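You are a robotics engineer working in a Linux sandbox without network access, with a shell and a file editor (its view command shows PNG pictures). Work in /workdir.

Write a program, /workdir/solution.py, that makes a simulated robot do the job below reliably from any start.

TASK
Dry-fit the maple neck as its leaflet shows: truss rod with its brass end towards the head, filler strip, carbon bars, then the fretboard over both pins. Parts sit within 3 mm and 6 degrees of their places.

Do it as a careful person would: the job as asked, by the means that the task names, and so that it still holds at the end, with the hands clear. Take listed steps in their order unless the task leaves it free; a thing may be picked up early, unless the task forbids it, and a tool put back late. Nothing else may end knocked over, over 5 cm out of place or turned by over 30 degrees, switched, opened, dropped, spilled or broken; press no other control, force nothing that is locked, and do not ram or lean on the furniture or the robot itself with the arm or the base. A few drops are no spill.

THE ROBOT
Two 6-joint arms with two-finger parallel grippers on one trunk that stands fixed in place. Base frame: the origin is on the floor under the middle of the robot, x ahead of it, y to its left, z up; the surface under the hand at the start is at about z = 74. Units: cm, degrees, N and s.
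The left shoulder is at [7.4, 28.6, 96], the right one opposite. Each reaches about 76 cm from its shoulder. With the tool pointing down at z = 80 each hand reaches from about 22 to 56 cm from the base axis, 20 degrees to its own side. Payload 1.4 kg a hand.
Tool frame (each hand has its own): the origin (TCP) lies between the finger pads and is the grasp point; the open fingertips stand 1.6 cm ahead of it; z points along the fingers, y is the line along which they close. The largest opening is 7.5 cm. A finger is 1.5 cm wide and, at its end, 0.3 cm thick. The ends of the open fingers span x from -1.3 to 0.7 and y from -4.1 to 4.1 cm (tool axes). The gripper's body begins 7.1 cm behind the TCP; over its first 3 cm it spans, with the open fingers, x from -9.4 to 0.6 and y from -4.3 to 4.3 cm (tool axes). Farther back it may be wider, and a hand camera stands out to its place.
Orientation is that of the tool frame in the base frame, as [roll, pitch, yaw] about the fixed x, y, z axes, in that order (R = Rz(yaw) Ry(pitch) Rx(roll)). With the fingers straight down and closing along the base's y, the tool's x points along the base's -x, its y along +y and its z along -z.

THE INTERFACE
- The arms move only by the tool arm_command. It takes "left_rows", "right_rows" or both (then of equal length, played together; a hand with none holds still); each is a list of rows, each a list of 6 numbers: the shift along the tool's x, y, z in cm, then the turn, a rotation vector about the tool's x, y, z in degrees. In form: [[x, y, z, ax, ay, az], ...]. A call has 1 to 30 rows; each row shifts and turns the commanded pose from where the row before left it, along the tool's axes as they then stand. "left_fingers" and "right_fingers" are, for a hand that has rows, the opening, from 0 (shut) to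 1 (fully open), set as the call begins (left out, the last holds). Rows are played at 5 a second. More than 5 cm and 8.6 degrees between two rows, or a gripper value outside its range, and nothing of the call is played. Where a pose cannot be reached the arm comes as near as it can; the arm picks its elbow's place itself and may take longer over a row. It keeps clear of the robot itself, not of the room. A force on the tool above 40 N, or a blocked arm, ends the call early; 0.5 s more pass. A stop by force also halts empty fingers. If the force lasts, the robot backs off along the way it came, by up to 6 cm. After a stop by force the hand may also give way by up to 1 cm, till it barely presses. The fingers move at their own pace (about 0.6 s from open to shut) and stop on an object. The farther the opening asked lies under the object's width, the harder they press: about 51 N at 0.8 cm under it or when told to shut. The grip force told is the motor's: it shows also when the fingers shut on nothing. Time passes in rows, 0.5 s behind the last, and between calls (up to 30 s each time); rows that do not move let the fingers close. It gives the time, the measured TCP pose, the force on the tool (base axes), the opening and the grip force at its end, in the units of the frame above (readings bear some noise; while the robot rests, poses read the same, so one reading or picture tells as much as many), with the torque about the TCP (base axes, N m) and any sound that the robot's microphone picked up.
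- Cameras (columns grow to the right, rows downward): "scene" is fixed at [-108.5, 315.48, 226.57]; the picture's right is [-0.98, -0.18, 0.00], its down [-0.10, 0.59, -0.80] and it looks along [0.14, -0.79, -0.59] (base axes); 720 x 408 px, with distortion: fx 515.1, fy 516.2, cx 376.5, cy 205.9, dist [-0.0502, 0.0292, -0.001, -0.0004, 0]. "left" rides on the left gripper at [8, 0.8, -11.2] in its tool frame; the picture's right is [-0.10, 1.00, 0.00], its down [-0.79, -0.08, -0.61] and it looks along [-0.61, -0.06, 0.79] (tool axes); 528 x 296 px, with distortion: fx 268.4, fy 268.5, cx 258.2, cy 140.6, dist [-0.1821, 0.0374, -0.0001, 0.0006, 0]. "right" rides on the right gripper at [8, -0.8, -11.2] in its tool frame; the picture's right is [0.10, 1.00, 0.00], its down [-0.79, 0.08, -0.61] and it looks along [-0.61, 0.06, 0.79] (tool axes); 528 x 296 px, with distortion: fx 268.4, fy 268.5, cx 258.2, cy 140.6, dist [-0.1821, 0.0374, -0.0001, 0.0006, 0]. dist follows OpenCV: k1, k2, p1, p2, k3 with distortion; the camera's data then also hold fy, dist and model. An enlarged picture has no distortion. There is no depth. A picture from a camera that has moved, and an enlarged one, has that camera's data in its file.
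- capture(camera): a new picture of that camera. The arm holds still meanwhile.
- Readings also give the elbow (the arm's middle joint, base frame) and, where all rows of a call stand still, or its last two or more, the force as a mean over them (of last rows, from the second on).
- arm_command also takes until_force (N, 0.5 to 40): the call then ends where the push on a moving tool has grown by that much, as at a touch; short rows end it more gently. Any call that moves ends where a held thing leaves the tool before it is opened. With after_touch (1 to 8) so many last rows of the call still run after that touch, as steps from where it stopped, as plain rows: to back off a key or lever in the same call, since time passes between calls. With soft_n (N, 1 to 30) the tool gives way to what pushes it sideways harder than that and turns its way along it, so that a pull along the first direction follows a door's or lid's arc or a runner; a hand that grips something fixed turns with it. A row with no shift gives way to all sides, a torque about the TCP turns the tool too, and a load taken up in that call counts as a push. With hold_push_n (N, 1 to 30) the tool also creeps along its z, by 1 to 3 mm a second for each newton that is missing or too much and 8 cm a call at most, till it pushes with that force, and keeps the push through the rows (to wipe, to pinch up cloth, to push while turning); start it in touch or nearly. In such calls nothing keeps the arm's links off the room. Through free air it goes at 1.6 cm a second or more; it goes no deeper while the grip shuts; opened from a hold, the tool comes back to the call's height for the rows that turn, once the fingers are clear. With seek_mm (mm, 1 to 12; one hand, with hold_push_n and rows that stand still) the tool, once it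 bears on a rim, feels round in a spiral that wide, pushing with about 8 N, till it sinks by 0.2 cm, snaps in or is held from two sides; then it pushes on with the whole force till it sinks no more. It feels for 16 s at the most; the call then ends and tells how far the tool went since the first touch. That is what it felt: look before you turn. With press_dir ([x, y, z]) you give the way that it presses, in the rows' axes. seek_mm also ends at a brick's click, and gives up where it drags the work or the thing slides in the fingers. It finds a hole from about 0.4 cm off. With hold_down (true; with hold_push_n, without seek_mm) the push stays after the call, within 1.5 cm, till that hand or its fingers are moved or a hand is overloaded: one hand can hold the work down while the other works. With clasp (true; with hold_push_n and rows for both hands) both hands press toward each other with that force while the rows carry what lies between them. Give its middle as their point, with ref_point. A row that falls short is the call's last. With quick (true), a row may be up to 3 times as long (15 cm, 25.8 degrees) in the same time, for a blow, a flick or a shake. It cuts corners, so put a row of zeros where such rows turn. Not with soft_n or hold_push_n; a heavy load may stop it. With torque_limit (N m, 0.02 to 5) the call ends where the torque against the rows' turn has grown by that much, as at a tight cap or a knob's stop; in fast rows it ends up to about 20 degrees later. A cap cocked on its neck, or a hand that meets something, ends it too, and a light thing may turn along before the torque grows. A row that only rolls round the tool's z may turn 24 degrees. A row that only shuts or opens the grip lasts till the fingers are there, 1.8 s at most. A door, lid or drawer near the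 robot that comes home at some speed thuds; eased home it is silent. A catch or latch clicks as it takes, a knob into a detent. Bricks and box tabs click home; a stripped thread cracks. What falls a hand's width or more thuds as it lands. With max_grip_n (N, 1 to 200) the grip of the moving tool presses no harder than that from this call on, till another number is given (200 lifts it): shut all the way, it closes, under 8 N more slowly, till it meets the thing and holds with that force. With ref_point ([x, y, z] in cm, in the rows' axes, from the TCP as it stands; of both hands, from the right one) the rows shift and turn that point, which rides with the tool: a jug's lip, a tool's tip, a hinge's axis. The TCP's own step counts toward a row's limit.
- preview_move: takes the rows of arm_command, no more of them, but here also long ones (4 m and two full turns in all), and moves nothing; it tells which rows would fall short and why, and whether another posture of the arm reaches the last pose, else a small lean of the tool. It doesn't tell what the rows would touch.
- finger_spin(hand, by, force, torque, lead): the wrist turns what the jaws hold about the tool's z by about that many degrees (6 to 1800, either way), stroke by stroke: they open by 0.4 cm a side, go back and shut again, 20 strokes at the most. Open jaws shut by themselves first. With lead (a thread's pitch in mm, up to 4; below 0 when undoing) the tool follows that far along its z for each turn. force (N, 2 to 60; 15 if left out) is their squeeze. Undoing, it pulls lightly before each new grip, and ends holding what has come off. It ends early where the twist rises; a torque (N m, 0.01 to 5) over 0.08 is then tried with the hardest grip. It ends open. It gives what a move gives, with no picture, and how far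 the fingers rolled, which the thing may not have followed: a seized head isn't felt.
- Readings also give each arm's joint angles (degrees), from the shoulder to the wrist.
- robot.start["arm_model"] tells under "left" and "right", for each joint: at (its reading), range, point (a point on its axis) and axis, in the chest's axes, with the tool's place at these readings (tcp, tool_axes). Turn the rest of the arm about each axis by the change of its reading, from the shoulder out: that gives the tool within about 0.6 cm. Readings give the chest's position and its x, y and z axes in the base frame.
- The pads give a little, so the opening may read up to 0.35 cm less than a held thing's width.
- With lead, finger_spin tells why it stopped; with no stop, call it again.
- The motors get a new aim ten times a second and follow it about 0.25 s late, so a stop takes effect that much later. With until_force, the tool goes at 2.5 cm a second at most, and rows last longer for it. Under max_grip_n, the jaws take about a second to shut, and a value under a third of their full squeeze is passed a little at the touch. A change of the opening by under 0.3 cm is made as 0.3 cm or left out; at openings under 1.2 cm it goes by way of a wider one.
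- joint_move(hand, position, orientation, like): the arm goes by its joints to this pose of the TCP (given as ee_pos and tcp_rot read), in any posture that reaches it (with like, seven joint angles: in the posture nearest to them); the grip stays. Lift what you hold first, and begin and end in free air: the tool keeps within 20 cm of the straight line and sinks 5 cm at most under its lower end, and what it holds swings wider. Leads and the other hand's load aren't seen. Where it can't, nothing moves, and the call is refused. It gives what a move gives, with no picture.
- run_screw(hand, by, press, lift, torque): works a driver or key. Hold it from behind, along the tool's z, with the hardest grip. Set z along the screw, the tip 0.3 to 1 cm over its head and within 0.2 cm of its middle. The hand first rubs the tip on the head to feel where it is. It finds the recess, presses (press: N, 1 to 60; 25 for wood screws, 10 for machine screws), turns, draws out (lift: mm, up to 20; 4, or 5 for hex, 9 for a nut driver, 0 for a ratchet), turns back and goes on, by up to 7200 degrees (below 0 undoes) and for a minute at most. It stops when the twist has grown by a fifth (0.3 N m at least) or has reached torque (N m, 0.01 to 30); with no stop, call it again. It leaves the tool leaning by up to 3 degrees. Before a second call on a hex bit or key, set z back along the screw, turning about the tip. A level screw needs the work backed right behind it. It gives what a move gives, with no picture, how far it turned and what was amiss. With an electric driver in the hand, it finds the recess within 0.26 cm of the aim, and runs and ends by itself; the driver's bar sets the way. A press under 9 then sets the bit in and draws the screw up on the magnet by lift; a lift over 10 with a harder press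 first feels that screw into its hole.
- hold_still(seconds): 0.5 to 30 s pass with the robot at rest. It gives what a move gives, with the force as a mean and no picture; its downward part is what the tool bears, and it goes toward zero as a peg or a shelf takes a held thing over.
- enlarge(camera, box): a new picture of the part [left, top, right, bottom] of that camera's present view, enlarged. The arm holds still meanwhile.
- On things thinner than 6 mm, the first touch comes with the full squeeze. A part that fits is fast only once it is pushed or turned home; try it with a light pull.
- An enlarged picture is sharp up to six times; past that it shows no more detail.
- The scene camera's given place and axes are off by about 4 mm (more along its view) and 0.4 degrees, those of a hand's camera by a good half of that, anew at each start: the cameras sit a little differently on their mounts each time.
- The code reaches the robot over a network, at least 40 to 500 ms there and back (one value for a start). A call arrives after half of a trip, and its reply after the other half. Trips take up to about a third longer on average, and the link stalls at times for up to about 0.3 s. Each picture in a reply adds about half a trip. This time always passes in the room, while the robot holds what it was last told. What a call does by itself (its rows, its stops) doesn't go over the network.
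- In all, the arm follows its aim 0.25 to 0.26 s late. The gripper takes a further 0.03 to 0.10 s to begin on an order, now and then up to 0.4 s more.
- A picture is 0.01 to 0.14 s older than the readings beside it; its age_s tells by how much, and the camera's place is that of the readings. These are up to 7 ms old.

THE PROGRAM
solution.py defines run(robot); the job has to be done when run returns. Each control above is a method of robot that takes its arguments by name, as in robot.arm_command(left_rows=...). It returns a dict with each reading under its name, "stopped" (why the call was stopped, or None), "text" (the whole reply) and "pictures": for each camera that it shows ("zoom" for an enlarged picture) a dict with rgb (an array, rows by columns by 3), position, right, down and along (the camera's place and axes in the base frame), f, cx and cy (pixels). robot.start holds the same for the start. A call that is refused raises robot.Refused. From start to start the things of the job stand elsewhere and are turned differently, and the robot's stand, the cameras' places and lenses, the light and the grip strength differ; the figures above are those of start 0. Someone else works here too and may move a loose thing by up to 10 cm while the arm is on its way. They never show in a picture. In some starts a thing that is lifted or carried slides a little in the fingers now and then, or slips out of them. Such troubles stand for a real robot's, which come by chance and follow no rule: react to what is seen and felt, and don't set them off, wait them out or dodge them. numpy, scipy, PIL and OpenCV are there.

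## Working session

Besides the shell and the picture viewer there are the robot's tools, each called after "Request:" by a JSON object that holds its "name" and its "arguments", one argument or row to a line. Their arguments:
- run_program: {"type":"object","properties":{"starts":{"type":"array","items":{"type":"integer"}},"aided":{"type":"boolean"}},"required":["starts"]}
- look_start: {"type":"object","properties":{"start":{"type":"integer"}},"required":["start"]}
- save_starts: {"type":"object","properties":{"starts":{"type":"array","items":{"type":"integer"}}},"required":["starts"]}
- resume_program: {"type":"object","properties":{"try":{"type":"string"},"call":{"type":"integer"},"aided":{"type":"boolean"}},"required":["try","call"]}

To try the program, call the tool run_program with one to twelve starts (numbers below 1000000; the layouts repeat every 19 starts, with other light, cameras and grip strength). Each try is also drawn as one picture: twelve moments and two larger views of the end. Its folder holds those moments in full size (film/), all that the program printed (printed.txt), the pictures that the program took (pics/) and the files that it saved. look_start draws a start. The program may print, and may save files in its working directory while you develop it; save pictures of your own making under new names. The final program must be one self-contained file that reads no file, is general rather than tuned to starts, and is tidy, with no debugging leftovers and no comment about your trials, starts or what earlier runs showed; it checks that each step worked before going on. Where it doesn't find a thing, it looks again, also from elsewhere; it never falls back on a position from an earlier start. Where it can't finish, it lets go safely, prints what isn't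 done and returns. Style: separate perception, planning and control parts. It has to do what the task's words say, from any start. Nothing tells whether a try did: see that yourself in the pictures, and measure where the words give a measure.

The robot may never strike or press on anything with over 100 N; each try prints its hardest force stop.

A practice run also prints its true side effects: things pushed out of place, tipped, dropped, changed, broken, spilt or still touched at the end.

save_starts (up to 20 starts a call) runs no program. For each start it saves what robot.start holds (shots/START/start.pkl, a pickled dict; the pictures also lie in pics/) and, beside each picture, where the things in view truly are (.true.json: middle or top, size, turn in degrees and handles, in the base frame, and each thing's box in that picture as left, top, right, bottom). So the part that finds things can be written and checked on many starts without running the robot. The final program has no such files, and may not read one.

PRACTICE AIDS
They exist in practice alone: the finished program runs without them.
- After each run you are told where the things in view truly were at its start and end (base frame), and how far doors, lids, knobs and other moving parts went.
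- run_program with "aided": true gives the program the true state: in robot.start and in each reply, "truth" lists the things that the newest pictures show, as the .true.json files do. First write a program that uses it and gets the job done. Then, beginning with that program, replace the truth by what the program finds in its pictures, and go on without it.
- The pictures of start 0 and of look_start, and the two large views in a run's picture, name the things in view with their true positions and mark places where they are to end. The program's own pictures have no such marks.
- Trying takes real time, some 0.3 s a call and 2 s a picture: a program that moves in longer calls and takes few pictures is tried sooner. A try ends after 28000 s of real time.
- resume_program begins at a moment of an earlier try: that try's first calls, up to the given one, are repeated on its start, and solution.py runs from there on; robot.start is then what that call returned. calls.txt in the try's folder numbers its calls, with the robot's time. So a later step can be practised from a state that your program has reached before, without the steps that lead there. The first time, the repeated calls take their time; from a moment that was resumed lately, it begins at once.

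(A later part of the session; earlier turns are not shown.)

```bash
cd /workdir && wc -l dev/c?_*.py && cat dev/c1_geom.py dev/c2_models.py
```

```text
  195 dev/c1_geom.py
  144 dev/c2_models.py
  170 dev/c3_vision.py
  251 dev/c4_belief.py
  133 dev/c5_find.py
  238 dev/c6_plan.py
  139 dev/c7_control.py
  181 dev/c8_survey.py
  414 dev/c9_job.py
 1865 total
import contextlib
import itertools

import cv2
import numpy as np
from scipy.spatial import ConvexHull
from scipy.spatial.transform import Rotation

rad = np.radians
HANDS = ("left", "right")
X_AXIS, Y_AXIS, Z_AXIS = np.eye(3)


# ======================================================================================
# Geometry (cm and radians; poses are 4 x 4 matrices, twists are (shift, turn))
# ======================================================================================

CROSS = np.array([np.cross(np.eye(3), axis) for axis in np.eye(3)]).reshape(3, 9)


def skew(v):
    return (v @ CROSS).reshape(3, 3)


def rotation(vector):
    vector = np.asarray(vector, float)
    angle = np.linalg.norm(vector, axis=-1)[..., None, None]
    k = (vector @ CROSS).reshape(*vector.shape[:-1], 3, 3) / (angle + 1e-30)
    return np.eye(3) + np.sin(angle) * k + (1 - np.cos(angle)) * k @ k


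def turn_of(matrix):
    return Rotation.from_matrix(matrix[..., :3, :3]).as_rotvec()


def pose_of(matrix, shift):
    pose = np.zeros((*np.broadcast_shapes(np.shape(matrix)[:-2], np.shape(shift)[:-1]), 4, 4))
    pose[..., :3, :3], pose[..., :3, 3], pose[..., 3, 3] = matrix, shift, 1
    return pose


def frame(shift=(0, 0, 0), turn=(0, 0, 0)):
    return pose_of(turn if np.ndim(turn) == 2 else rotation(turn), shift)


def inverse(pose):
    matrix = np.swapaxes(pose[..., :3, :3], -1, -2)
    return pose_of(matrix, -(matrix @ pose[..., :3, 3:])[..., 0])


def apply(pose, points):
    shift = pose[:3, 3] if pose.ndim == 2 else pose[..., None, :3, 3]
    return np.asarray(points, float) @ np.swapaxes(pose[..., :3, :3], -1, -2) + shift


def turned_about(point, matrix):
    return pose_of(matrix, point - matrix @ point)


def adjoint(pose):
    """Maps a twist in the pose's own axes to a twist about the base's origin."""
    r = pose[:3, :3]
    return np.block([[r, skew(pose[:3, 3]) @ r], [np.zeros((3, 3)), r]])


def unit(v):
    return v / (np.linalg.norm(v, axis=-1, keepdims=True) + 1e-12)


def heading(pose):
    return np.arctan2(pose[1, 0], pose[0, 0])


class Hull:
    """A convex solid."""

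    def __init__(self, corners):
        self.corners = np.asarray(corners, float)
        planes = ConvexHull(self.corners).equations
        self.planes = planes[np.unique(planes.round(5), axis=0, return_index=True)[1]]

    def blocks(self, eye, points, margin):
        """Which lines of sight from eye to the points pass within margin of the solid."""
        start = self.planes[:, :3] @ eye + self.planes[:, 3] - margin
        rate = (points - eye) @ self.planes[:, :3].T
        at = -start / np.where(np.abs(rate) < 1e-9, 1e-9, rate)
        enter = np.where(rate < 0, at, 0).max(axis=1)
        leave = np.where(rate >= 0, at, 1).min(axis=1)
        return np.maximum(enter, 0) < np.minimum(leave, 1)

    def distance(self, points):
        """A lower bound of the points' distance; negative inside."""
        return (points @ self.planes[:, :3].T + self.planes[:, 3]).max(axis=-1)


def box(xs, ys, zs):
    return Hull([(x, y, z) for x in xs for y in ys for z in zs])


class Chain:
    """Forward and inverse kinematics of one arm. Postures and poses may come in arrays of any shape."""

    MOVING = [0, 1, 3, 4, 5, 6]
    LEVEL = rad([0, 0, 90, 0, 90, 0])  # the upper arm stands upright, and the forearm and the tool point ahead
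    MASSES = np.array([0, 1.47, 0.98, 0.46, 0.4, 0.8])
    HAND_BALLS = np.array([(-4.5, 0, -14, 4.5), (-4.5, -3.5, -8.5, 5), (-4.5, 3.5, -8.5, 5), (3, 0, -12.5, 3),
                           (8, 0, -12, 3.2), (-1.2, -3.3, -2.5, 2.8), (-1.2, 3.3, -2.5, 2.8), (0, -3, 0.5, 1.5),
                           (0, 3, 0.5, 1.5)])

    def __init__(self, start, hand):
        model = start["arm_model"][hand]
        chest = frame(start["chest position"], Rotation.from_matrix(np.transpose(start["chest axes"])).as_matrix())
        self.low, self.high = (rad(model["range"])[self.MOVING] + rad([3, -3])).T
        self.low[2] = max(self.low[2], rad(24))  # the elbow stays on one side of its straight position
        self.home = rad(model["at"])[self.MOVING]
        self.points = apply(chest, model["point"])[self.MOVING]
        self.axes = unit(np.array(model["axis"])[self.MOVING]) @ chest[:3, :3].T
        self.tool = chest @ frame(model["tcp"], Rotation.from_matrix(np.transpose(model["tool_axes"])).as_matrix())
        self.tool, self.points, self.axes = self.links(self.LEVEL)
        self.home = self.LEVEL

    def links(self, q):
        """The tool's pose, and a point and the direction of each joint's axis."""
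        turns = rotation((q - self.home)[..., None] * self.axes)
        pose, points, axes = np.broadcast_to(np.eye(4), (*q.shape[:-1], 4, 4)), [], []
        for joint, (point, axis) in enumerate(zip(self.points, self.axes)):
            points.append(pose[..., :3, :3] @ point + pose[..., :3, 3])
            axes.append(pose[..., :3, :3] @ axis)
            pose = pose @ turned_about(point, turns[..., joint, :, :])
        return pose @ self.tool, np.stack(points, axis=-2), np.stack(axes, axis=-2)

    def forward(self, q):
        return self.links(q)[0]

    def twists(self, q):
        """The tool's twist, about the base's origin, for each joint."""
        _, points, axes = self.links(q)
        return np.c_[np.cross(points, axes), axes].T

    def inverse(self, tool):
        """The posture for a tool pose, in closed form; NaN where the arm is too short."""
        p, axes = self.points, self.axes
        wrist = p[5] + (p[4] - p[5]) @ axes[5] * axes[5]
        upper, fore, last = (complex(*(b - a)[::2]) for a, b in ((p[1], p[2]), (p[2], p[3]), (p[3], wrist)))
        goal = tool[..., :3, :3] @ apply(inverse(self.tool), wrist) + tool[..., :3, 3] - p[0]
        yaw = np.arctan2(goal[..., 1], goal[..., 0])
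        turn = rotation(-yaw[..., None] * Z_AXIS) @ tool[..., :3, :3]
        pitch, swing = np.arctan2(turn[..., 2, 2], turn[..., 0, 2]), np.arcsin(np.clip(turn[..., 1, 2], -1, 1))
        reach = (np.hypot(goal[..., 0], goal[..., 1]) + 1j * goal[..., 2] - complex(*(p[1] - p[0])[::2])
                 - last * np.exp(1j * pitch))
        cosine = (abs(reach) ** 2 - abs(upper) ** 2 - abs(fore) ** 2) / (2 * abs(upper * fore))
        bend = np.arccos(np.where(np.abs(cosine) <= 1, cosine, np.nan))
        elbow = bend + np.angle(fore / upper)
        shoulder = np.angle((upper + fore * np.exp(-1j * elbow)) * np.conj(reach))
        roll = np.arctan2(turn[..., 1, 0], turn[..., 1, 1])
        signs = np.sign([axes[0, 2], 1, 1, 1, axes[4, 2], axes[5, 0]])
        angles = np.stack([yaw, shoulder, elbow, -pitch - shoulder - elbow, swing, roll], axis=-1)
        return self.LEVEL + signs * ((angles + np.pi) % (2 * np.pi) - np.pi)

    def room(self, q):
        """How far each joint is from its nearer limit; negative beyond it."""
        return np.nan_to_num(np.minimum(q - self.low, self.high - q), nan=-1)

    def weight_torques(self, q):
        tool, p, axes = self.links(q)
        centres = np.concatenate([(p[..., :-1, :] + p[..., 1:, :]) / 2, (2 * p[..., 5:, :] + tool[..., None, :3, 3]) / 3], -2)
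        carried = np.triu(np.tile(self.MASSES, (6, 1)))
        levers = carried @ centres - carried.sum(axis=1)[:, None] * p
        return (axes * np.cross(levers, -0.0981 * Z_AXIS)).sum(axis=-1)

    def balls(self, q):
        """Spheres (x, y, z, radius) that enclose the arm (the first twelve), its gripper and its camera."""
        tool, p, _ = self.links(q)
        along = np.r_[np.linspace(1, 3, 11), 4]
        links = np.maximum(1 - np.abs(along[:, None] - np.arange(6)), 0) @ p
        centres = np.concatenate([links, apply(tool, self.HAND_BALLS[:, :3])], axis=-2)
        radii = np.broadcast_to(np.r_[[4.5] * 12, self.HAND_BALLS[:, 3]], centres.shape[:-1])
        return np.concatenate([centres, radii[..., None]], axis=-1)


def clearance(balls, others):
    """The least gap between each set of spheres and the other spheres."""
    others = others.reshape(-1, 4)
    squares = (balls[..., None, :3] ** 2).sum(axis=-1) + (others[:, :3] ** 2).sum(axis=1) - 2 * balls[..., :3] @ others[:, :3].T
    return (np.sqrt(np.abs(squares)) - balls[..., 3:] - others[:, 3]).min(axis=(-2, -1))


def pointing_down(facing, lean=0.0, roll=0.0):
    """A tool orientation: the camera faces this heading, the fingers lean toward it and roll round it."""
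    turns = [rotation(np.multiply.outer(*pair)) for pair in ((facing, Z_AXIS), (roll, X_AXIS), (lean, -Y_AXIS))]
    return turns[0] @ turns[1] @ turns[2] @ np.diag([-1.0, 1, -1])


def raised(pose, height):
    return frame(height * Z_AXIS) @ pose


# ======================================================================================
# Models of the things. The neck, the board and each strip have their own frame:
# x toward the head, z up, the origin on the top face.
# ======================================================================================

TABLE_Z = 74.0
REST_HEIGHT = 1.2       # the rests hold the parts this far over the table
NECK_HEIGHT = 3.4       # the neck's top face over the table
NECK_LENGTH = 46.0
SIDE_CHANNEL_Y = 1.38
PINS = np.array([(-21.8, 1.9, 0.0), (21.5, -1.5, 0.0)])  # at the heel and at the head
PIN_HEIGHT = 0.62
SLEEVE_X, NUT_X = -1.1, 20.55  # the middles of the truss rod's blue sleeve and of its brass end
DOTS = [(14.57, 0), (8.63, 0), (3.34, 0), (-1.37, 0), (-7.5, 1.1), (-7.5, -1.1), (-12.64, 0), (-15.6, 0), (-18.24, 0)]
JIG_HALF_WIDTH = 5.0    # the jig's plate and clamps reach this far from the neck's middle
SUPPORT_X = 13.0        # the board's rest bears it this far from its middle
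TIP_Z = 1.6             # the fingertips ahead of the TCP
TIP_X = (-0.5, 0.6)     # the span of their flat end
FULL_GAP = 7.5

# How the colour (red, green, blue) changes across an edge, toward its left.
ANY_STEP, BRIGHTER, BLUER, YELLOWER = np.array([(0, 0, 0), (0.4, 0.5, 0.1), (-0.7, 0, 0.7), (0.6, 0, -0.6)])


class Shape:
    """The edges of a rigid thing that show in pictures, and the solids that hide what lies behind."""

    def __init__(self, tolerance, solids=(), finest=np.inf):
        self.tolerance = tolerance  # how far the real edges may lie from these
        self.finest = finest        # edges this close to each other have to show apart
        self.solids = list(solids)
        self.points, self.along, self.inward, self.step = np.zeros((4, 0, 3))
        self.faces = np.zeros((0, 2, 3))
        self.edge, self.long = np.zeros(0, int), np.zeros(0, bool)

    def add(self, points, along, faces, step, long):
        count = len(points)
        along = np.broadcast_to(along, (count, 3))
        self.points = np.r_[self.points, points]
        self.along = np.r_[self.along, along]
        self.inward = np.r_[self.inward, np.cross(faces[0], along)]
        self.faces = np.r_[self.faces, np.broadcast_to(faces, (count, 2, 3))]
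        self.edge = np.r_[self.edge, np.full(count, self.edge.max(initial=-1) + 1)]
        self.step = np.r_[self.step, np.tile(step, (count, 1))]
        self.long = np.r_[self.long, np.full(count, long)]

    def line(self, a, b, faces=(Z_AXIS, Z_AXIS), step=ANY_STEP):
        """An edge between two faces, of which the first lies on its left."""
        a, b = np.array(a, float), np.array(b, float)
        length = np.linalg.norm(b - a)
        gap = min(0.25 * length, 0.25)
        steps = np.linspace(gap, length - gap, max(3, int(length / 0.12)))
        self.add(a + np.outer(steps / length, b - a), (b - a) / length, faces, step, length > 8)

    def rim(self, corners):
        """The border of a bright top face, which lies on the left of the way round."""
        for a, b in zip(corners, corners[1:] + corners[:1]):
            self.line((*a, 0), (*b, 0), step=BRIGHTER)

    def ring(self, centre, radius, bright_inside):
        angles = np.linspace(0, 2 * np.pi, 12, endpoint=False)
        outward = np.c_[np.cos(angles), np.sin(angles), 0 * angles]
        self.add((*centre[:2], 0) + radius * outward, np.cross(Z_AXIS, outward) * (1 if bright_inside else -1),
                 (Z_AXIS, Z_AXIS), BRIGHTER, False)

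    def slab(self, corners, height):
        """All edges of a flat solid whose top face has these corners, counterclockwise."""
        top = np.array([(*corner, 0.0) for corner in corners])
        down = -height * Z_AXIS
        sides = np.cross(unit(np.roll(top, -1, axis=0) - top), Z_AXIS)
        for a, b, side, side_before in zip(top, np.roll(top, -1, axis=0), sides, np.roll(sides, 1, axis=0)):
            self.line(a, b, (Z_AXIS, side))
            self.line(a + down, b + down, (side, -Z_AXIS))
            self.line(a, a + down, (side, side_before))
        self.solids.append(Hull(np.r_[top, top + down]))


def rectangle(x0, x1, half_width, y=0.0):
    return [(x0, y - half_width), (x1, y - half_width), (x1, y + half_width), (x0, y + half_width)]


def neck_shape():
    outline = [(23, 2.35), (-23, 3.0), (-23, -3.0), (23, -2.35)]
    shape = Shape(0.008, [Hull([(x, y, z) for x, y in outline for z in (-0.06, -NECK_HEIGHT)])], 0.62)
    slot = [(23, -0.52), (20.4, -0.52), (20.4, -0.36), (-20.6, -0.36), (-20.6, 0.36), (20.4, 0.36), (20.4, 0.52),
            (23, 0.52)]
    shape.rim(outline + slot)
    for y in (-SIDE_CHANNEL_Y, SIDE_CHANNEL_Y):
        shape.rim(rectangle(-18.6, 18.6, 0.31, y)[::-1])
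    return shape


def strip_shape(length, width, height):
    shape = Shape(0.025)
    shape.slab(rectangle(-length / 2, length / 2, width / 2), height)
    return shape


def rod_shape():
    shape = Shape(0.03, [box((19.45, 21.65), (-0.4, 0.4), (-0.9, -0.05))])
    shape.slab(rectangle(-21.65, 19.42, 0.31), 0.95)
    for x, step in ((-20.15, BLUER), (17.95, -BLUER), (19.47, YELLOWER)):  # steel, blue sleeve, steel, brass
        shape.line((x, 0.31, 0), (x, -0.31, 0), step=step)
        shape.line((x, -0.31, 0), (x, -0.31, -0.95), (-Y_AXIS, -Y_AXIS), step)
        shape.line((x, 0.31, -0.95), (x, 0.31, 0), (Y_AXIS, Y_AXIS), step)
    return shape


def board_shape():
    shape = Shape(0.015)
    shape.slab([(23, 2.3), (-23, 2.95), (-23, -2.95), (23, -2.3)], 0.6)
    for dot in DOTS:
        shape.ring(dot, 0.305, True)
    for hole in PINS:
        shape.ring(hole, 0.38, True)
        shape.ring(hole, 0.205, False)
    return shape


def fingertip_shape():
    """The outline of the fully open fingers' ends, as the hand's own camera sees it."""
    shape = Shape(0.008)
    for side in (-1, 1):
        for a, b in (((-0.45, 0, 1.6), (0.5, 0, 1.6)), ((-0.65, 0, 1.48), (-1.95, 0, -0.08)),
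                     ((0.6, 0.29, 1.5), (0.6, 0.6, -0.2)), ((0.6, 0.02, 1.6), (0.6, 0.2, 1.6))):
            a, b = ((x, side * (y + 3.785), z) for x, y, z in (a, b))
            shape.line(a, b, (-Z_AXIS, X_AXIS))
    return shape


def finger_solids(side):
    """One finger in the tool's axes, as it stands with the gripper shut."""
    sections = [(TIP_Z, TIP_X[0], 0.28), (-0.5, -2.3, 0.75), (-4.0, -5.2, 2.3), (-7.1, -9.4, 2.4)]
    return [Hull([(x, side * y, z) for z, back, thick in pair for x in (back, 0.6) for y in (0, thick)])
            for pair in zip(sections, sections[1:])]


FINGERS = {side: finger_solids(side) for side in (-1, 1)}
BEAM_FRONT = 15.7  # the trunk's beam carries the arms, and reaches this far over the table
BEAM = box((-15, BEAM_FRONT), (-41.5, 41.5), (79.5, 86.6))
TRUNK = [box((-15, 16.5), (-42, 42), (74, 88)), box((0, 12), (-35, 35), (74, 99)), box((-5, 5), (-5, 5), (74, 140))]
GRIPPER_BODY = box((-9.6, 0.8), (-4.6, 4.6), (-13.0, -6.7))
```

```bash
cd /workdir && cat dev/c3_vision.py dev/c4_belief.py
```

```text
# ======================================================================================
# Perception 1: fitting a shape's edges to a picture
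# ======================================================================================

class Picture:
    def __init__(self, data):
        self.rgb = cv2.GaussianBlur(np.asarray(data["rgb"], np.float32), (0, 0), 0.7)
        self.size = np.array(self.rgb.shape[1::-1])
        self.focal = np.array([data["f"], data.get("fy") or data["f"]])
        self.centre = np.array([data["cx"], data["cy"]]) - 0.5
        self.dist = data.get("dist")
        axes = np.transpose([data["right"], data["down"], data["along"]])
        self.told_pose = frame(data["position"], Rotation.from_matrix(axes).as_matrix())

    def project(self, points):
        """Pixels of points in the camera's axes; far outside the picture for points out of view."""
        xy = points[..., :2] / np.maximum(points[..., 2:], 1e-3)
        r2 = (xy ** 2).sum(axis=-1, keepdims=True)
        if self.dist is not None:
            k1, k2, p1, p2, k3 = self.dist
            r = np.minimum(r2, 3.0)
            skewed = 2 * xy * (xy @ [[p2], [p1]]) + r * [p2, p1]
            xy = xy * (1 + r * (k1 + r * (k2 + r * k3))) + skewed
        return np.where((r2 < 3.0) & (points[..., 2:] > 1), xy * self.focal + self.centre, -1e4)

    def contains(self, pixels, border=0):
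        return ((pixels >= border) & (pixels <= self.size - 1 - border)).all(axis=-1)

    def colours(self, pixels):
        flat = pixels.reshape(-1, 2).astype(np.float32)
        grid = np.r_[flat, np.zeros((-len(flat) % 500 + 500, 2), np.float32)].reshape(-1, 500, 2)
        found = cv2.remap(self.rgb, grid, None, cv2.INTER_LINEAR, borderMode=cv2.BORDER_REPLICATE)
        return found.reshape(-1, 3)[:len(flat)].reshape(*pixels.shape[:-1], 3)


class EdgeSamples:
    """Spaced points of a shape's visible edges, with the colour steps found across each of them."""

    STEP = 0.5  # pixels between the places tried across an edge

    def __init__(self, picture, shape, pose, hidden):
        """pose is the shape's in the camera's axes; hidden tells which points in these axes are covered."""
        points = apply(pose, shape.points)
        pixels = picture.project(points)
        facing = np.einsum("nfk,nk->nf", shape.faces @ pose[:3, :3].T, -unit(points)).max(axis=1) > 0.08
        slant = np.abs((np.cross(shape.along, shape.inward) @ pose[:3, :3].T * unit(points)).sum(axis=1))
        resolved = shape.finest * (slant + 1e-9) * picture.focal[0] > 1.6 * points[:, 2]
        index = np.flatnonzero(facing & resolved & picture.contains(pixels, 4))
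        walked = np.cumsum(np.minimum(np.linalg.norm(np.diff(pixels[index], axis=0, prepend=0), axis=1), 20))
        spacing = np.where(shape.long[index], 9, 2.5)
        index = index[(np.diff(walked // spacing, prepend=-1) != 0) | (np.diff(shape.edge[index], prepend=-1) != 0)]
        index = index[~hidden(points[index])]

        self.picture, self.shape, self.index, self.count = picture, shape, index, len(index)
        self.pixels, self.long = pixels[index], shape.long[index]
        self.tangents = unit(self.pixels_at(pose, 0.01 * shape.along[index]) - self.pixels)
        self.normals = self.tangents @ [[0, 1], [-1, 0]]
        inward = self.pixels_at(pose, 0.01 * shape.inward[index]) - self.pixels
        self.normals *= np.where((inward * self.normals).sum(axis=1) < 0, -1, 1)[:, None]
        self.rates = self.rates_at(pose)
        # The points of one edge err together, so a long edge counts as a few independent points only.
        company = np.bincount(shape.edge[index], minlength=1)[shape.edge[index]]
        self.share = np.minimum(1, np.where(self.long, 4, 2) / np.maximum(company, 1))
        self.error = np.hypot(0.3, shape.tolerance * picture.focal[0] / points[index, 2])

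    def pixels_at(self, pose, shift=0):
        return self.picture.project(apply(pose, self.shape.points[self.index] + shift))

    def offsets_at(self, pose):
        return ((self.pixels_at(pose) - self.pixels) * self.normals).sum(axis=1)

    def rates_at(self, pose):
        """How far each point moves across its edge, in pixels, for a twist in the shape's axes."""
        here = self.offsets_at(pose)
        slope = np.transpose([((self.pixels_at(pose, 1e-3 * axis) - self.pixels) * self.normals).sum(axis=1) - here
                              for axis in np.eye(3)]) / 1e-3
        return np.c_[slope, np.cross(self.shape.points[self.index], slope)]

    def scan(self, reach):
        """Finds the steps within reach pixels: their strength (0 to 1) and exact offset for each place tried."""
        half = int(reach / self.STEP) + 3
        self.places = np.arange(-half, half + 1) * self.STEP
        lines = self.pixels[:, None] + self.places[:, None] * self.normals[:, None]
        sideways = (self.tangents * np.where(self.long, 2.0, 0.6)[:, None])[:, None]
        profile = sum(self.picture.colours(lines + k * sideways) for k in (-1, 0, 1)) / 3
        change = np.gradient(profile, self.STEP, axis=1)
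        step = self.shape.step[self.index, None]
        slope = np.where(step.any(axis=2), (change * step).sum(axis=2), np.sqrt((change ** 2).mean(axis=2)))
        before, after = np.roll(slope, 1, axis=1), np.roll(slope, -1, axis=1)
        peak = (slope >= before) & (slope > after) & (slope > 1.2) & self.picture.contains(lines, 1)
        peak[:, [0, -1]] = False
        contrast = np.maximum(slope, 0) / (profile.mean(axis=2) + 25)
        self.strength = peak * contrast ** 2 / (contrast ** 2 + 0.05 ** 2)
        self.exact = self.places + peak * self.STEP * (before - after) / 2 / np.minimum(before + after - 2 * slope, -1e-6)

    def pull(self, width):
        """Tables for each place: how much edge lies within about width pixels, and where."""
        kernel = np.exp(-0.5 * ((self.places[:, None] - self.places) / width) ** 2)
        amount = self.strength @ kernel
        return amount, (self.strength * self.exact) @ kernel / (amount + 1e-9)

    def look_up(self, table, offsets):
        columns = np.clip(np.rint((offsets - self.places[0]) / self.STEP).astype(int), 0, len(self.places) - 1)
        return table[np.arange(self.count), columns]

    def information(self, weights, rates=None):
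        rates = self.rates if rates is None else rates
        return rates.T @ (rates * (weights * self.share / self.error ** 2)[:, None])

    def best_twist(self, mean, spread, starts, reach):
        """Draws each start to the edges near it, and gives the twist that then fits best."""
        self.scan(reach)
        twists, prior = starts, np.linalg.inv(spread)
        squares = (self.rates[:, :, None] * self.rates[:, None, :]).reshape(-1, 36)
        finest = max(0.8, np.median(self.error))
        for width in np.geomspace(max(finest, min(reach / 6, 4)), finest, 3):
            amount, target = self.pull(width)
            for _ in range(3):
                offsets = twists @ self.rates.T
                near = self.look_up(amount, offsets)
                weights = near / (near + 0.25) * np.sqrt(self.share) / width ** 2
                normal = (weights @ squares).reshape(-1, 6, 6) + prior
                drawn = (weights * self.look_up(target, offsets)) @ self.rates + prior @ mean
                twists = np.linalg.solve(normal, drawn[..., None])[..., 0]
        fit = np.minimum(self.look_up(amount, twists @ self.rates.T), 1) @ np.sqrt(self.share)
        return twists[np.argmax(fit - 0.25 * (((twists - mean) @ prior) * (twists - mean)).sum(axis=1))]

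    def match(self):
        """Pairs each point with the step that lies on it, if there is one."""
        self.scan(3 * self.error.max() + 1)
        closeness = self.strength * np.exp(-0.5 * (self.exact / (0.5 + self.error[:, None])) ** 2)
        rows, columns = np.arange(self.count), closeness.argmax(axis=1)
        self.found, self.weights = self.exact[rows, columns], closeness[rows, columns]
        self.quality, self.end_quality = self.matched(self.index >= 0), self.matched(~self.long)
        self.evidence = np.sqrt(self.share) @ (np.minimum(1, 2.5 * self.weights) - 0.6)

    def matched(self, chosen):
        """The share of these points that lie on a step; NaN if they are too few to tell."""
        if chosen.sum() < 8:
            return np.nan
        return np.average(np.minimum(1, 2.5 * self.weights[chosen]), weights=np.sqrt(self.share[chosen]))


def fit_shape(picture, shape, pose, spread, hidden):
    """The shape's pose that fits the picture best, near pose (spread: covariance of a twist), and its matches."""
    random = np.random.default_rng(0)
    best, open_spread = pose, spread
    for _ in range(4):
        samples = EdgeSamples(picture, shape, best, hidden)
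        if samples.count < 8:
            return None, None
        doubt = np.sqrt(((samples.rates @ open_spread) * samples.rates).sum(axis=1))
        reach = np.clip(3 * np.percentile(doubt, 95) + 2, 4, 70)
        starts = random.multivariate_normal(np.zeros(6), 1.5 * open_spread, int(np.clip(12 * reach - 40, 4, 400)))
        starts[0] = 0
        back = inverse(best) @ pose
        twist = samples.best_twist(np.r_[back[:3, 3], turn_of(back)], spread, starts, reach)
        best = best @ frame(twist[:3], twist[3:])
        if reach < 6:
            break
        # The long edges are now in place; what they leave open is searched again.
        open_spread = np.linalg.inv(np.linalg.inv(open_spread) + 0.02 * samples.information(samples.long)
                                    + 1e-3 * samples.information(~samples.long))
    samples = EdgeSamples(picture, shape, best, hidden)
    if samples.count < 8:
        return None, None
    samples.match()
    return best, samples


# ======================================================================================
# Perception 2: one estimate (a Kalman filter) of the arms' errors and the things' poses
# ======================================================================================

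# What a picture shows of a thing: nothing; long edges, but no end where one should be; long edges only; an end too.
ABSENT, ENDLESS, SIDES, WHOLE = range(4)


class Body:
    """A rigid thing. Its pose is anchor, in its holder's tool axes or the base's, changed by a twist of the state."""

    def __init__(self, name, kind, shape, size=(0, 0, 0), seat=(0, 0, 0), depth=0.0, balance=0.0):
        self.name, self.kind, self.shape = name, kind, shape
        self.length, self.width, self.height = size
        self.seat = np.array(seat, float)  # where its origin belongs, in the neck's axes
        self.depth = depth                 # how far the fingertips reach down its sides
        self.balance = balance             # the x of its centre of mass
        self.anchor, self.holder, self.slot = None, None, None
        self.fitted = False

    def axis(self, count=15):
        return np.linspace(-0.5, 0.5, count)[:, None] * self.length * X_AXIS

    def end_patch(self, end, span):
        """Points round one end of the body, and so far along it."""
        return np.array([(end * (self.length / 2 - x), y, 0) for x in np.linspace(-2.5, span, 8) for y in (-3.2, 3.2)])


class ArmState:
    """What the robot reports of one arm, and where its errors lie in the state."""

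    SIZE = 30

    def __init__(self, start, hand, first):
        self.hand, self.chain = hand, Chain(start, hand)
        self.offsets, self.sag, self.play, self.slack, self.mount = (
            slice(k, k + 6) for k in range(first, first + self.SIZE, 6))
        self.side = np.zeros(6)  # the way that each joint last turned
        self.read(start)
        self.picture = self.lens = Picture(start["pictures"][hand])
        self.told_mount = inverse(self.told) @ self.picture.told_pose
        self.tips = Body("fingertips", "fingertips", fingertip_shape())
        self.tips.anchor, self.tips.holder = np.eye(4), hand

    def read(self, reply):
        turn = Rotation.from_euler("xyz", reply[self.hand + "_tcp_rot"], degrees=True).as_matrix()
        self.told = frame(reply[self.hand + "_ee_pos"], turn)
        self.motors = rad(reply[self.hand + "_joint angles"])[Chain.MOVING]
        self.gap = reply[self.hand + "_finger_gap"]


class Belief:
    OFFSET = rad([2.0, 1.5, 1.5, 3.0, 3.0, 3.0])        # joint zero errors
    SAG = rad([0.0, 0.17, 0.1, 0.3, 0.5, 0.0])          # bending for each N m of weight
    SAG_DOUBT = rad([0.01, 0.15, 0.2, 0.5, 1.0, 0.3])
    SLACK = rad([0.2, 0, 0, 0, 0.03, 0.03])             # how far a link stays behind its motor
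    SLACK_DOUBT = rad([0.08, 0.01, 0.01, 0.01, 0.08, 0.08])
    PLAY = rad([0.13, 0.08, 0.1, 0.15, 0.15, 0.18])     # the part that changes from move to move
    MOUNT = np.r_[[0.2] * 3, rad([0.3] * 3)]

    def __init__(self, start, bodies):
        self.arms = {hand: ArmState(start, hand, ArmState.SIZE * k) for k, hand in enumerate(HANDS)}
        self.bodies = bodies
        for k, body in enumerate(bodies):
            body.slot = slice(2 * ArmState.SIZE + 6 * k, 2 * ArmState.SIZE + 6 * k + 6)
        self.state = np.zeros(bodies[-1].slot.stop)
        self.spread = np.eye(len(self.state))
        for arm in self.arms.values():
            self.state[arm.sag], self.state[arm.slack] = self.SAG, self.SLACK
            for slot, doubt in ((arm.offsets, self.OFFSET), (arm.sag, self.SAG_DOUBT), (arm.play, self.PLAY),
                                (arm.slack, self.SLACK_DOUBT), (arm.mount, self.MOUNT)):
                self.spread[slot, slot] = np.diag(doubt ** 2)

    def saved(self):
        return self.state.copy(), self.spread.copy()

    def restore(self, saved):
        self.state, self.spread = (values.copy() for values in saved)

    # ---- the arms

    def read(self, reply):
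        for arm in self.arms.values():
            before = arm.motors
            arm.read(reply)
            self.shake(arm.hand, np.exp(-np.abs(arm.motors - before).max() / rad(3)))

    def shake(self, hand, kept, scale=1):
        """Keeps only this share of what is known of the arm's play."""
        play = self.arms[hand].play
        self.state[play] *= kept
        self.spread[play] *= kept
        self.spread[:, play] *= kept
        self.spread[play, play] += np.diag((1 - kept ** 2) * (scale * self.PLAY) ** 2)

    def joints(self, hand):
        """The arm's posture: the motors' readings without the slack."""
        arm = self.arms[hand]
        return arm.motors - self.state[arm.slack] * arm.side

    def true_joints(self, hand, joints=None):
        arm = self.arms[hand]
        joints = self.joints(hand) if joints is None else joints
        return joints + self.state[arm.offsets] + self.state[arm.play] + self.state[arm.sag] * arm.chain.weight_torques(joints)

    def tool(self, hand):
        arm = self.arms[hand]
        true, read = arm.chain.forward(np.array([self.true_joints(hand), arm.motors]))
        return true @ inverse(read) @ arm.told

    def mount(self, hand):
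        arm = self.arms[hand]
        return arm.told_mount @ frame(*self.state[arm.mount].reshape(2, 3))

    def camera(self, hand):
        return self.tool(hand) @ self.mount(hand)

    def tool_rates(self, hand):
        """The twist of the tool, about the base's origin, for each entry of the state."""
        arm = self.arms[hand]
        rates, twists = np.zeros((6, len(self.state))), arm.chain.twists(self.true_joints(hand))
        rates[:, arm.offsets] = rates[:, arm.play] = twists
        rates[:, arm.sag] = twists * arm.chain.weight_torques(arm.motors)
        rates[:, arm.slack] = -twists * arm.side
        return rates

    # ---- the things

    def local(self, body):
        return body.anchor @ frame(*self.state[body.slot].reshape(2, 3)) if body.slot else body.anchor

    def pose(self, body):
        return self.tool(body.holder) @ self.local(body) if body.holder else self.local(body)

    def body_rates(self, body):
        rates = self.tool_rates(body.holder) if body.holder else np.zeros((6, len(self.state)))
        if body.slot:
            rates[:, body.slot] += adjoint(self.pose(body))
        return rates

    def in_fingers(self, hand, body):
        return -0.3 < self.arms[hand].gap - body.width < 0.3 + 0.1 * body.width

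    def put(self, body, pose, doubt):
        """Forgets what was known of the body; it is now thought to lie at pose."""
        body.anchor, body.holder = pose, None
        self.state[body.slot] = self.spread[body.slot] = self.spread[:, body.slot] = 0
        self.loosen(body, doubt)

    def loosen(self, body, doubt):
        """The body may have moved by about so many cm along and degrees round its own axes."""
        self.spread[body.slot, body.slot] += np.diag(np.r_[doubt[:3], rad(doubt[3:])] ** 2 + 1e-10)

    def hand_over(self, body, holder):
        """From now on the body moves with this hand, or (None) stays where it is."""
        pose, rates = self.pose(body), self.body_rates(body)
        change = np.eye(len(self.state))
        change[body.slot] = adjoint(inverse(pose)) @ (rates - self.tool_rates(holder) if holder else rates)
        self.spread = change @ self.spread @ change.T
        body.anchor, body.holder = inverse(self.tool(holder)) @ pose if holder else pose, holder
        self.state[body.slot] = 0

    def learn(self, rates, surprise, doubt):
        """Takes in a measurement that is linear in the state."""
        gain = self.spread @ rates.T @ np.linalg.inv(rates @ self.spread @ rates.T + np.diag(np.square(doubt)))
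        self.state = self.state + gain @ surprise
        self.spread = self.spread - gain @ rates @ self.spread

    # ---- pictures

    def take(self, hand, data):
        arm = self.arms[hand]
        arm.picture = Picture(data)
        arm.told = arm.picture.told_pose @ inverse(arm.told_mount)
        return arm.picture

    def hider(self, hand, bodies=()):
        """A test of which points, in the axes of this hand's camera, are covered by the robot or by these things."""
        camera = self.camera(hand)
        solids = [(self.pose(body), solid, 0.03) for body in bodies for solid in body.shape.solids]
        solids.append((np.eye(4), BEAM, 0.5))
        for arm in self.arms.values():
            tool, margin = self.tool(arm.hand), 0.15 if arm.hand == hand else 0.4
            solids.append((tool, GRIPPER_BODY, margin))
            solids += [(tool @ frame(side * arm.gap / 2 * Y_AXIS), solid, margin)
                       for side in FINGERS for solid in FINGERS[side]]
        solids = [(inverse(pose) @ camera, solid, margin) for pose, solid, margin in solids]

        balls = np.concatenate([arm.chain.balls(self.true_joints(arm.hand))[:12 if arm.hand == hand else 17]
                                for arm in self.arms.values()])
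        centres = apply(inverse(camera), balls[:, :3])

        def hidden(points):
            nearest = np.clip(unit(points) @ centres.T, 0, np.linalg.norm(points, axis=1, keepdims=True))
            by_arms = ((centres ** 2).sum(axis=1) - 2 * nearest * (unit(points) @ centres.T) + nearest ** 2 < balls[:, 3] ** 2)
            by_solids = [solid.blocks(pose[:3, 3], apply(pose, points), margin) for pose, solid, margin in solids]
            return by_arms.any(axis=1) | np.any(by_solids, axis=0)
        return hidden

    def relative(self, hand, body):
        """The body's pose in the camera's axes, and its twist there for each entry of the state."""
        pose, camera = self.pose(body), self.camera(hand)
        rates = self.body_rates(body) - self.tool_rates(hand)
        rates[:, self.arms[hand].mount] -= adjoint(camera)
        return inverse(camera) @ pose, adjoint(inverse(pose)) @ rates

    def match(self, hand, body, slide=0.0):
        """Seeks the body's edges in the hand's last picture, as far out as it is in doubt."""
        pose, rates = self.relative(hand, body)
        spread = rates @ self.spread @ rates.T + np.diag([slide ** 2, 0, 0, 0, 0, 0]) + 1e-9 * np.eye(6)
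        others = [other for other in self.bodies if other is not body and other.anchor is not None and not other.fitted]
        hidden = self.hider(hand, others) if body.slot else lambda points: np.zeros(len(points), bool)
        return fit_shape(self.arms[hand].picture, body.shape, pose, spread, hidden)[1]

    def absorb(self, hand, body, samples):
        """Corrects the estimate by matched edges."""
        before = self.state
        for round_ in range(5):
            pose, rates = self.relative(hand, body)
            miss = samples.found - samples.offsets_at(pose)
            weights = samples.weights / (1 + (miss / (2 * samples.error)) ** 2) if round_ > 1 else samples.weights
            moves = samples.rates_at(pose)
            information = samples.information(weights, moves)
            wanted = moves.T @ (weights * samples.share / samples.error ** 2 * miss)
            gain = self.spread @ rates.T @ np.linalg.inv(np.eye(6) + information @ rates @ self.spread @ rates.T)
            self.state = before + gain @ (wanted + information @ rates @ (self.state - before))
        self.spread = self.spread - gain @ information @ rates @ self.spread
        self.spread = (self.spread + self.spread.T) / 2
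        # A large correction spoils the linear picture of what has been measured before; that counts as more play.
        jolt = max(np.abs(self.state - before)[arm.offsets].max() for arm in self.arms.values())
        for arm in self.arms.values():
            self.spread[arm.play, arm.play] += (0.15 * jolt) ** 2 * np.eye(6)

    def observe(self, hand, body, enough):
        """Fits the body in the hand's last picture, and tells what of it is there; None if it is out of view."""
        samples = self.match(hand, body)
        if samples is None:
            return None
        if samples.quality < enough:
            return ABSENT
        if body.kind != "neck" and samples.end_quality < 0.7:
            slid = self.match(hand, body, 1.0)
            if slid is not None and slid.quality >= enough and slid.end_quality > max(0.55, samples.end_quality + 0.2):
                self.loosen(body, (1.0, 0, 0, 0, 0, 0))
                samples = slid
        if samples.end_quality < 0.5:
            samples.weights = samples.weights * samples.long
        self.absorb(hand, body, samples)
        return SIDES if np.isnan(samples.end_quality) else WHOLE if samples.end_quality >= 0.5 else ENDLESS
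```

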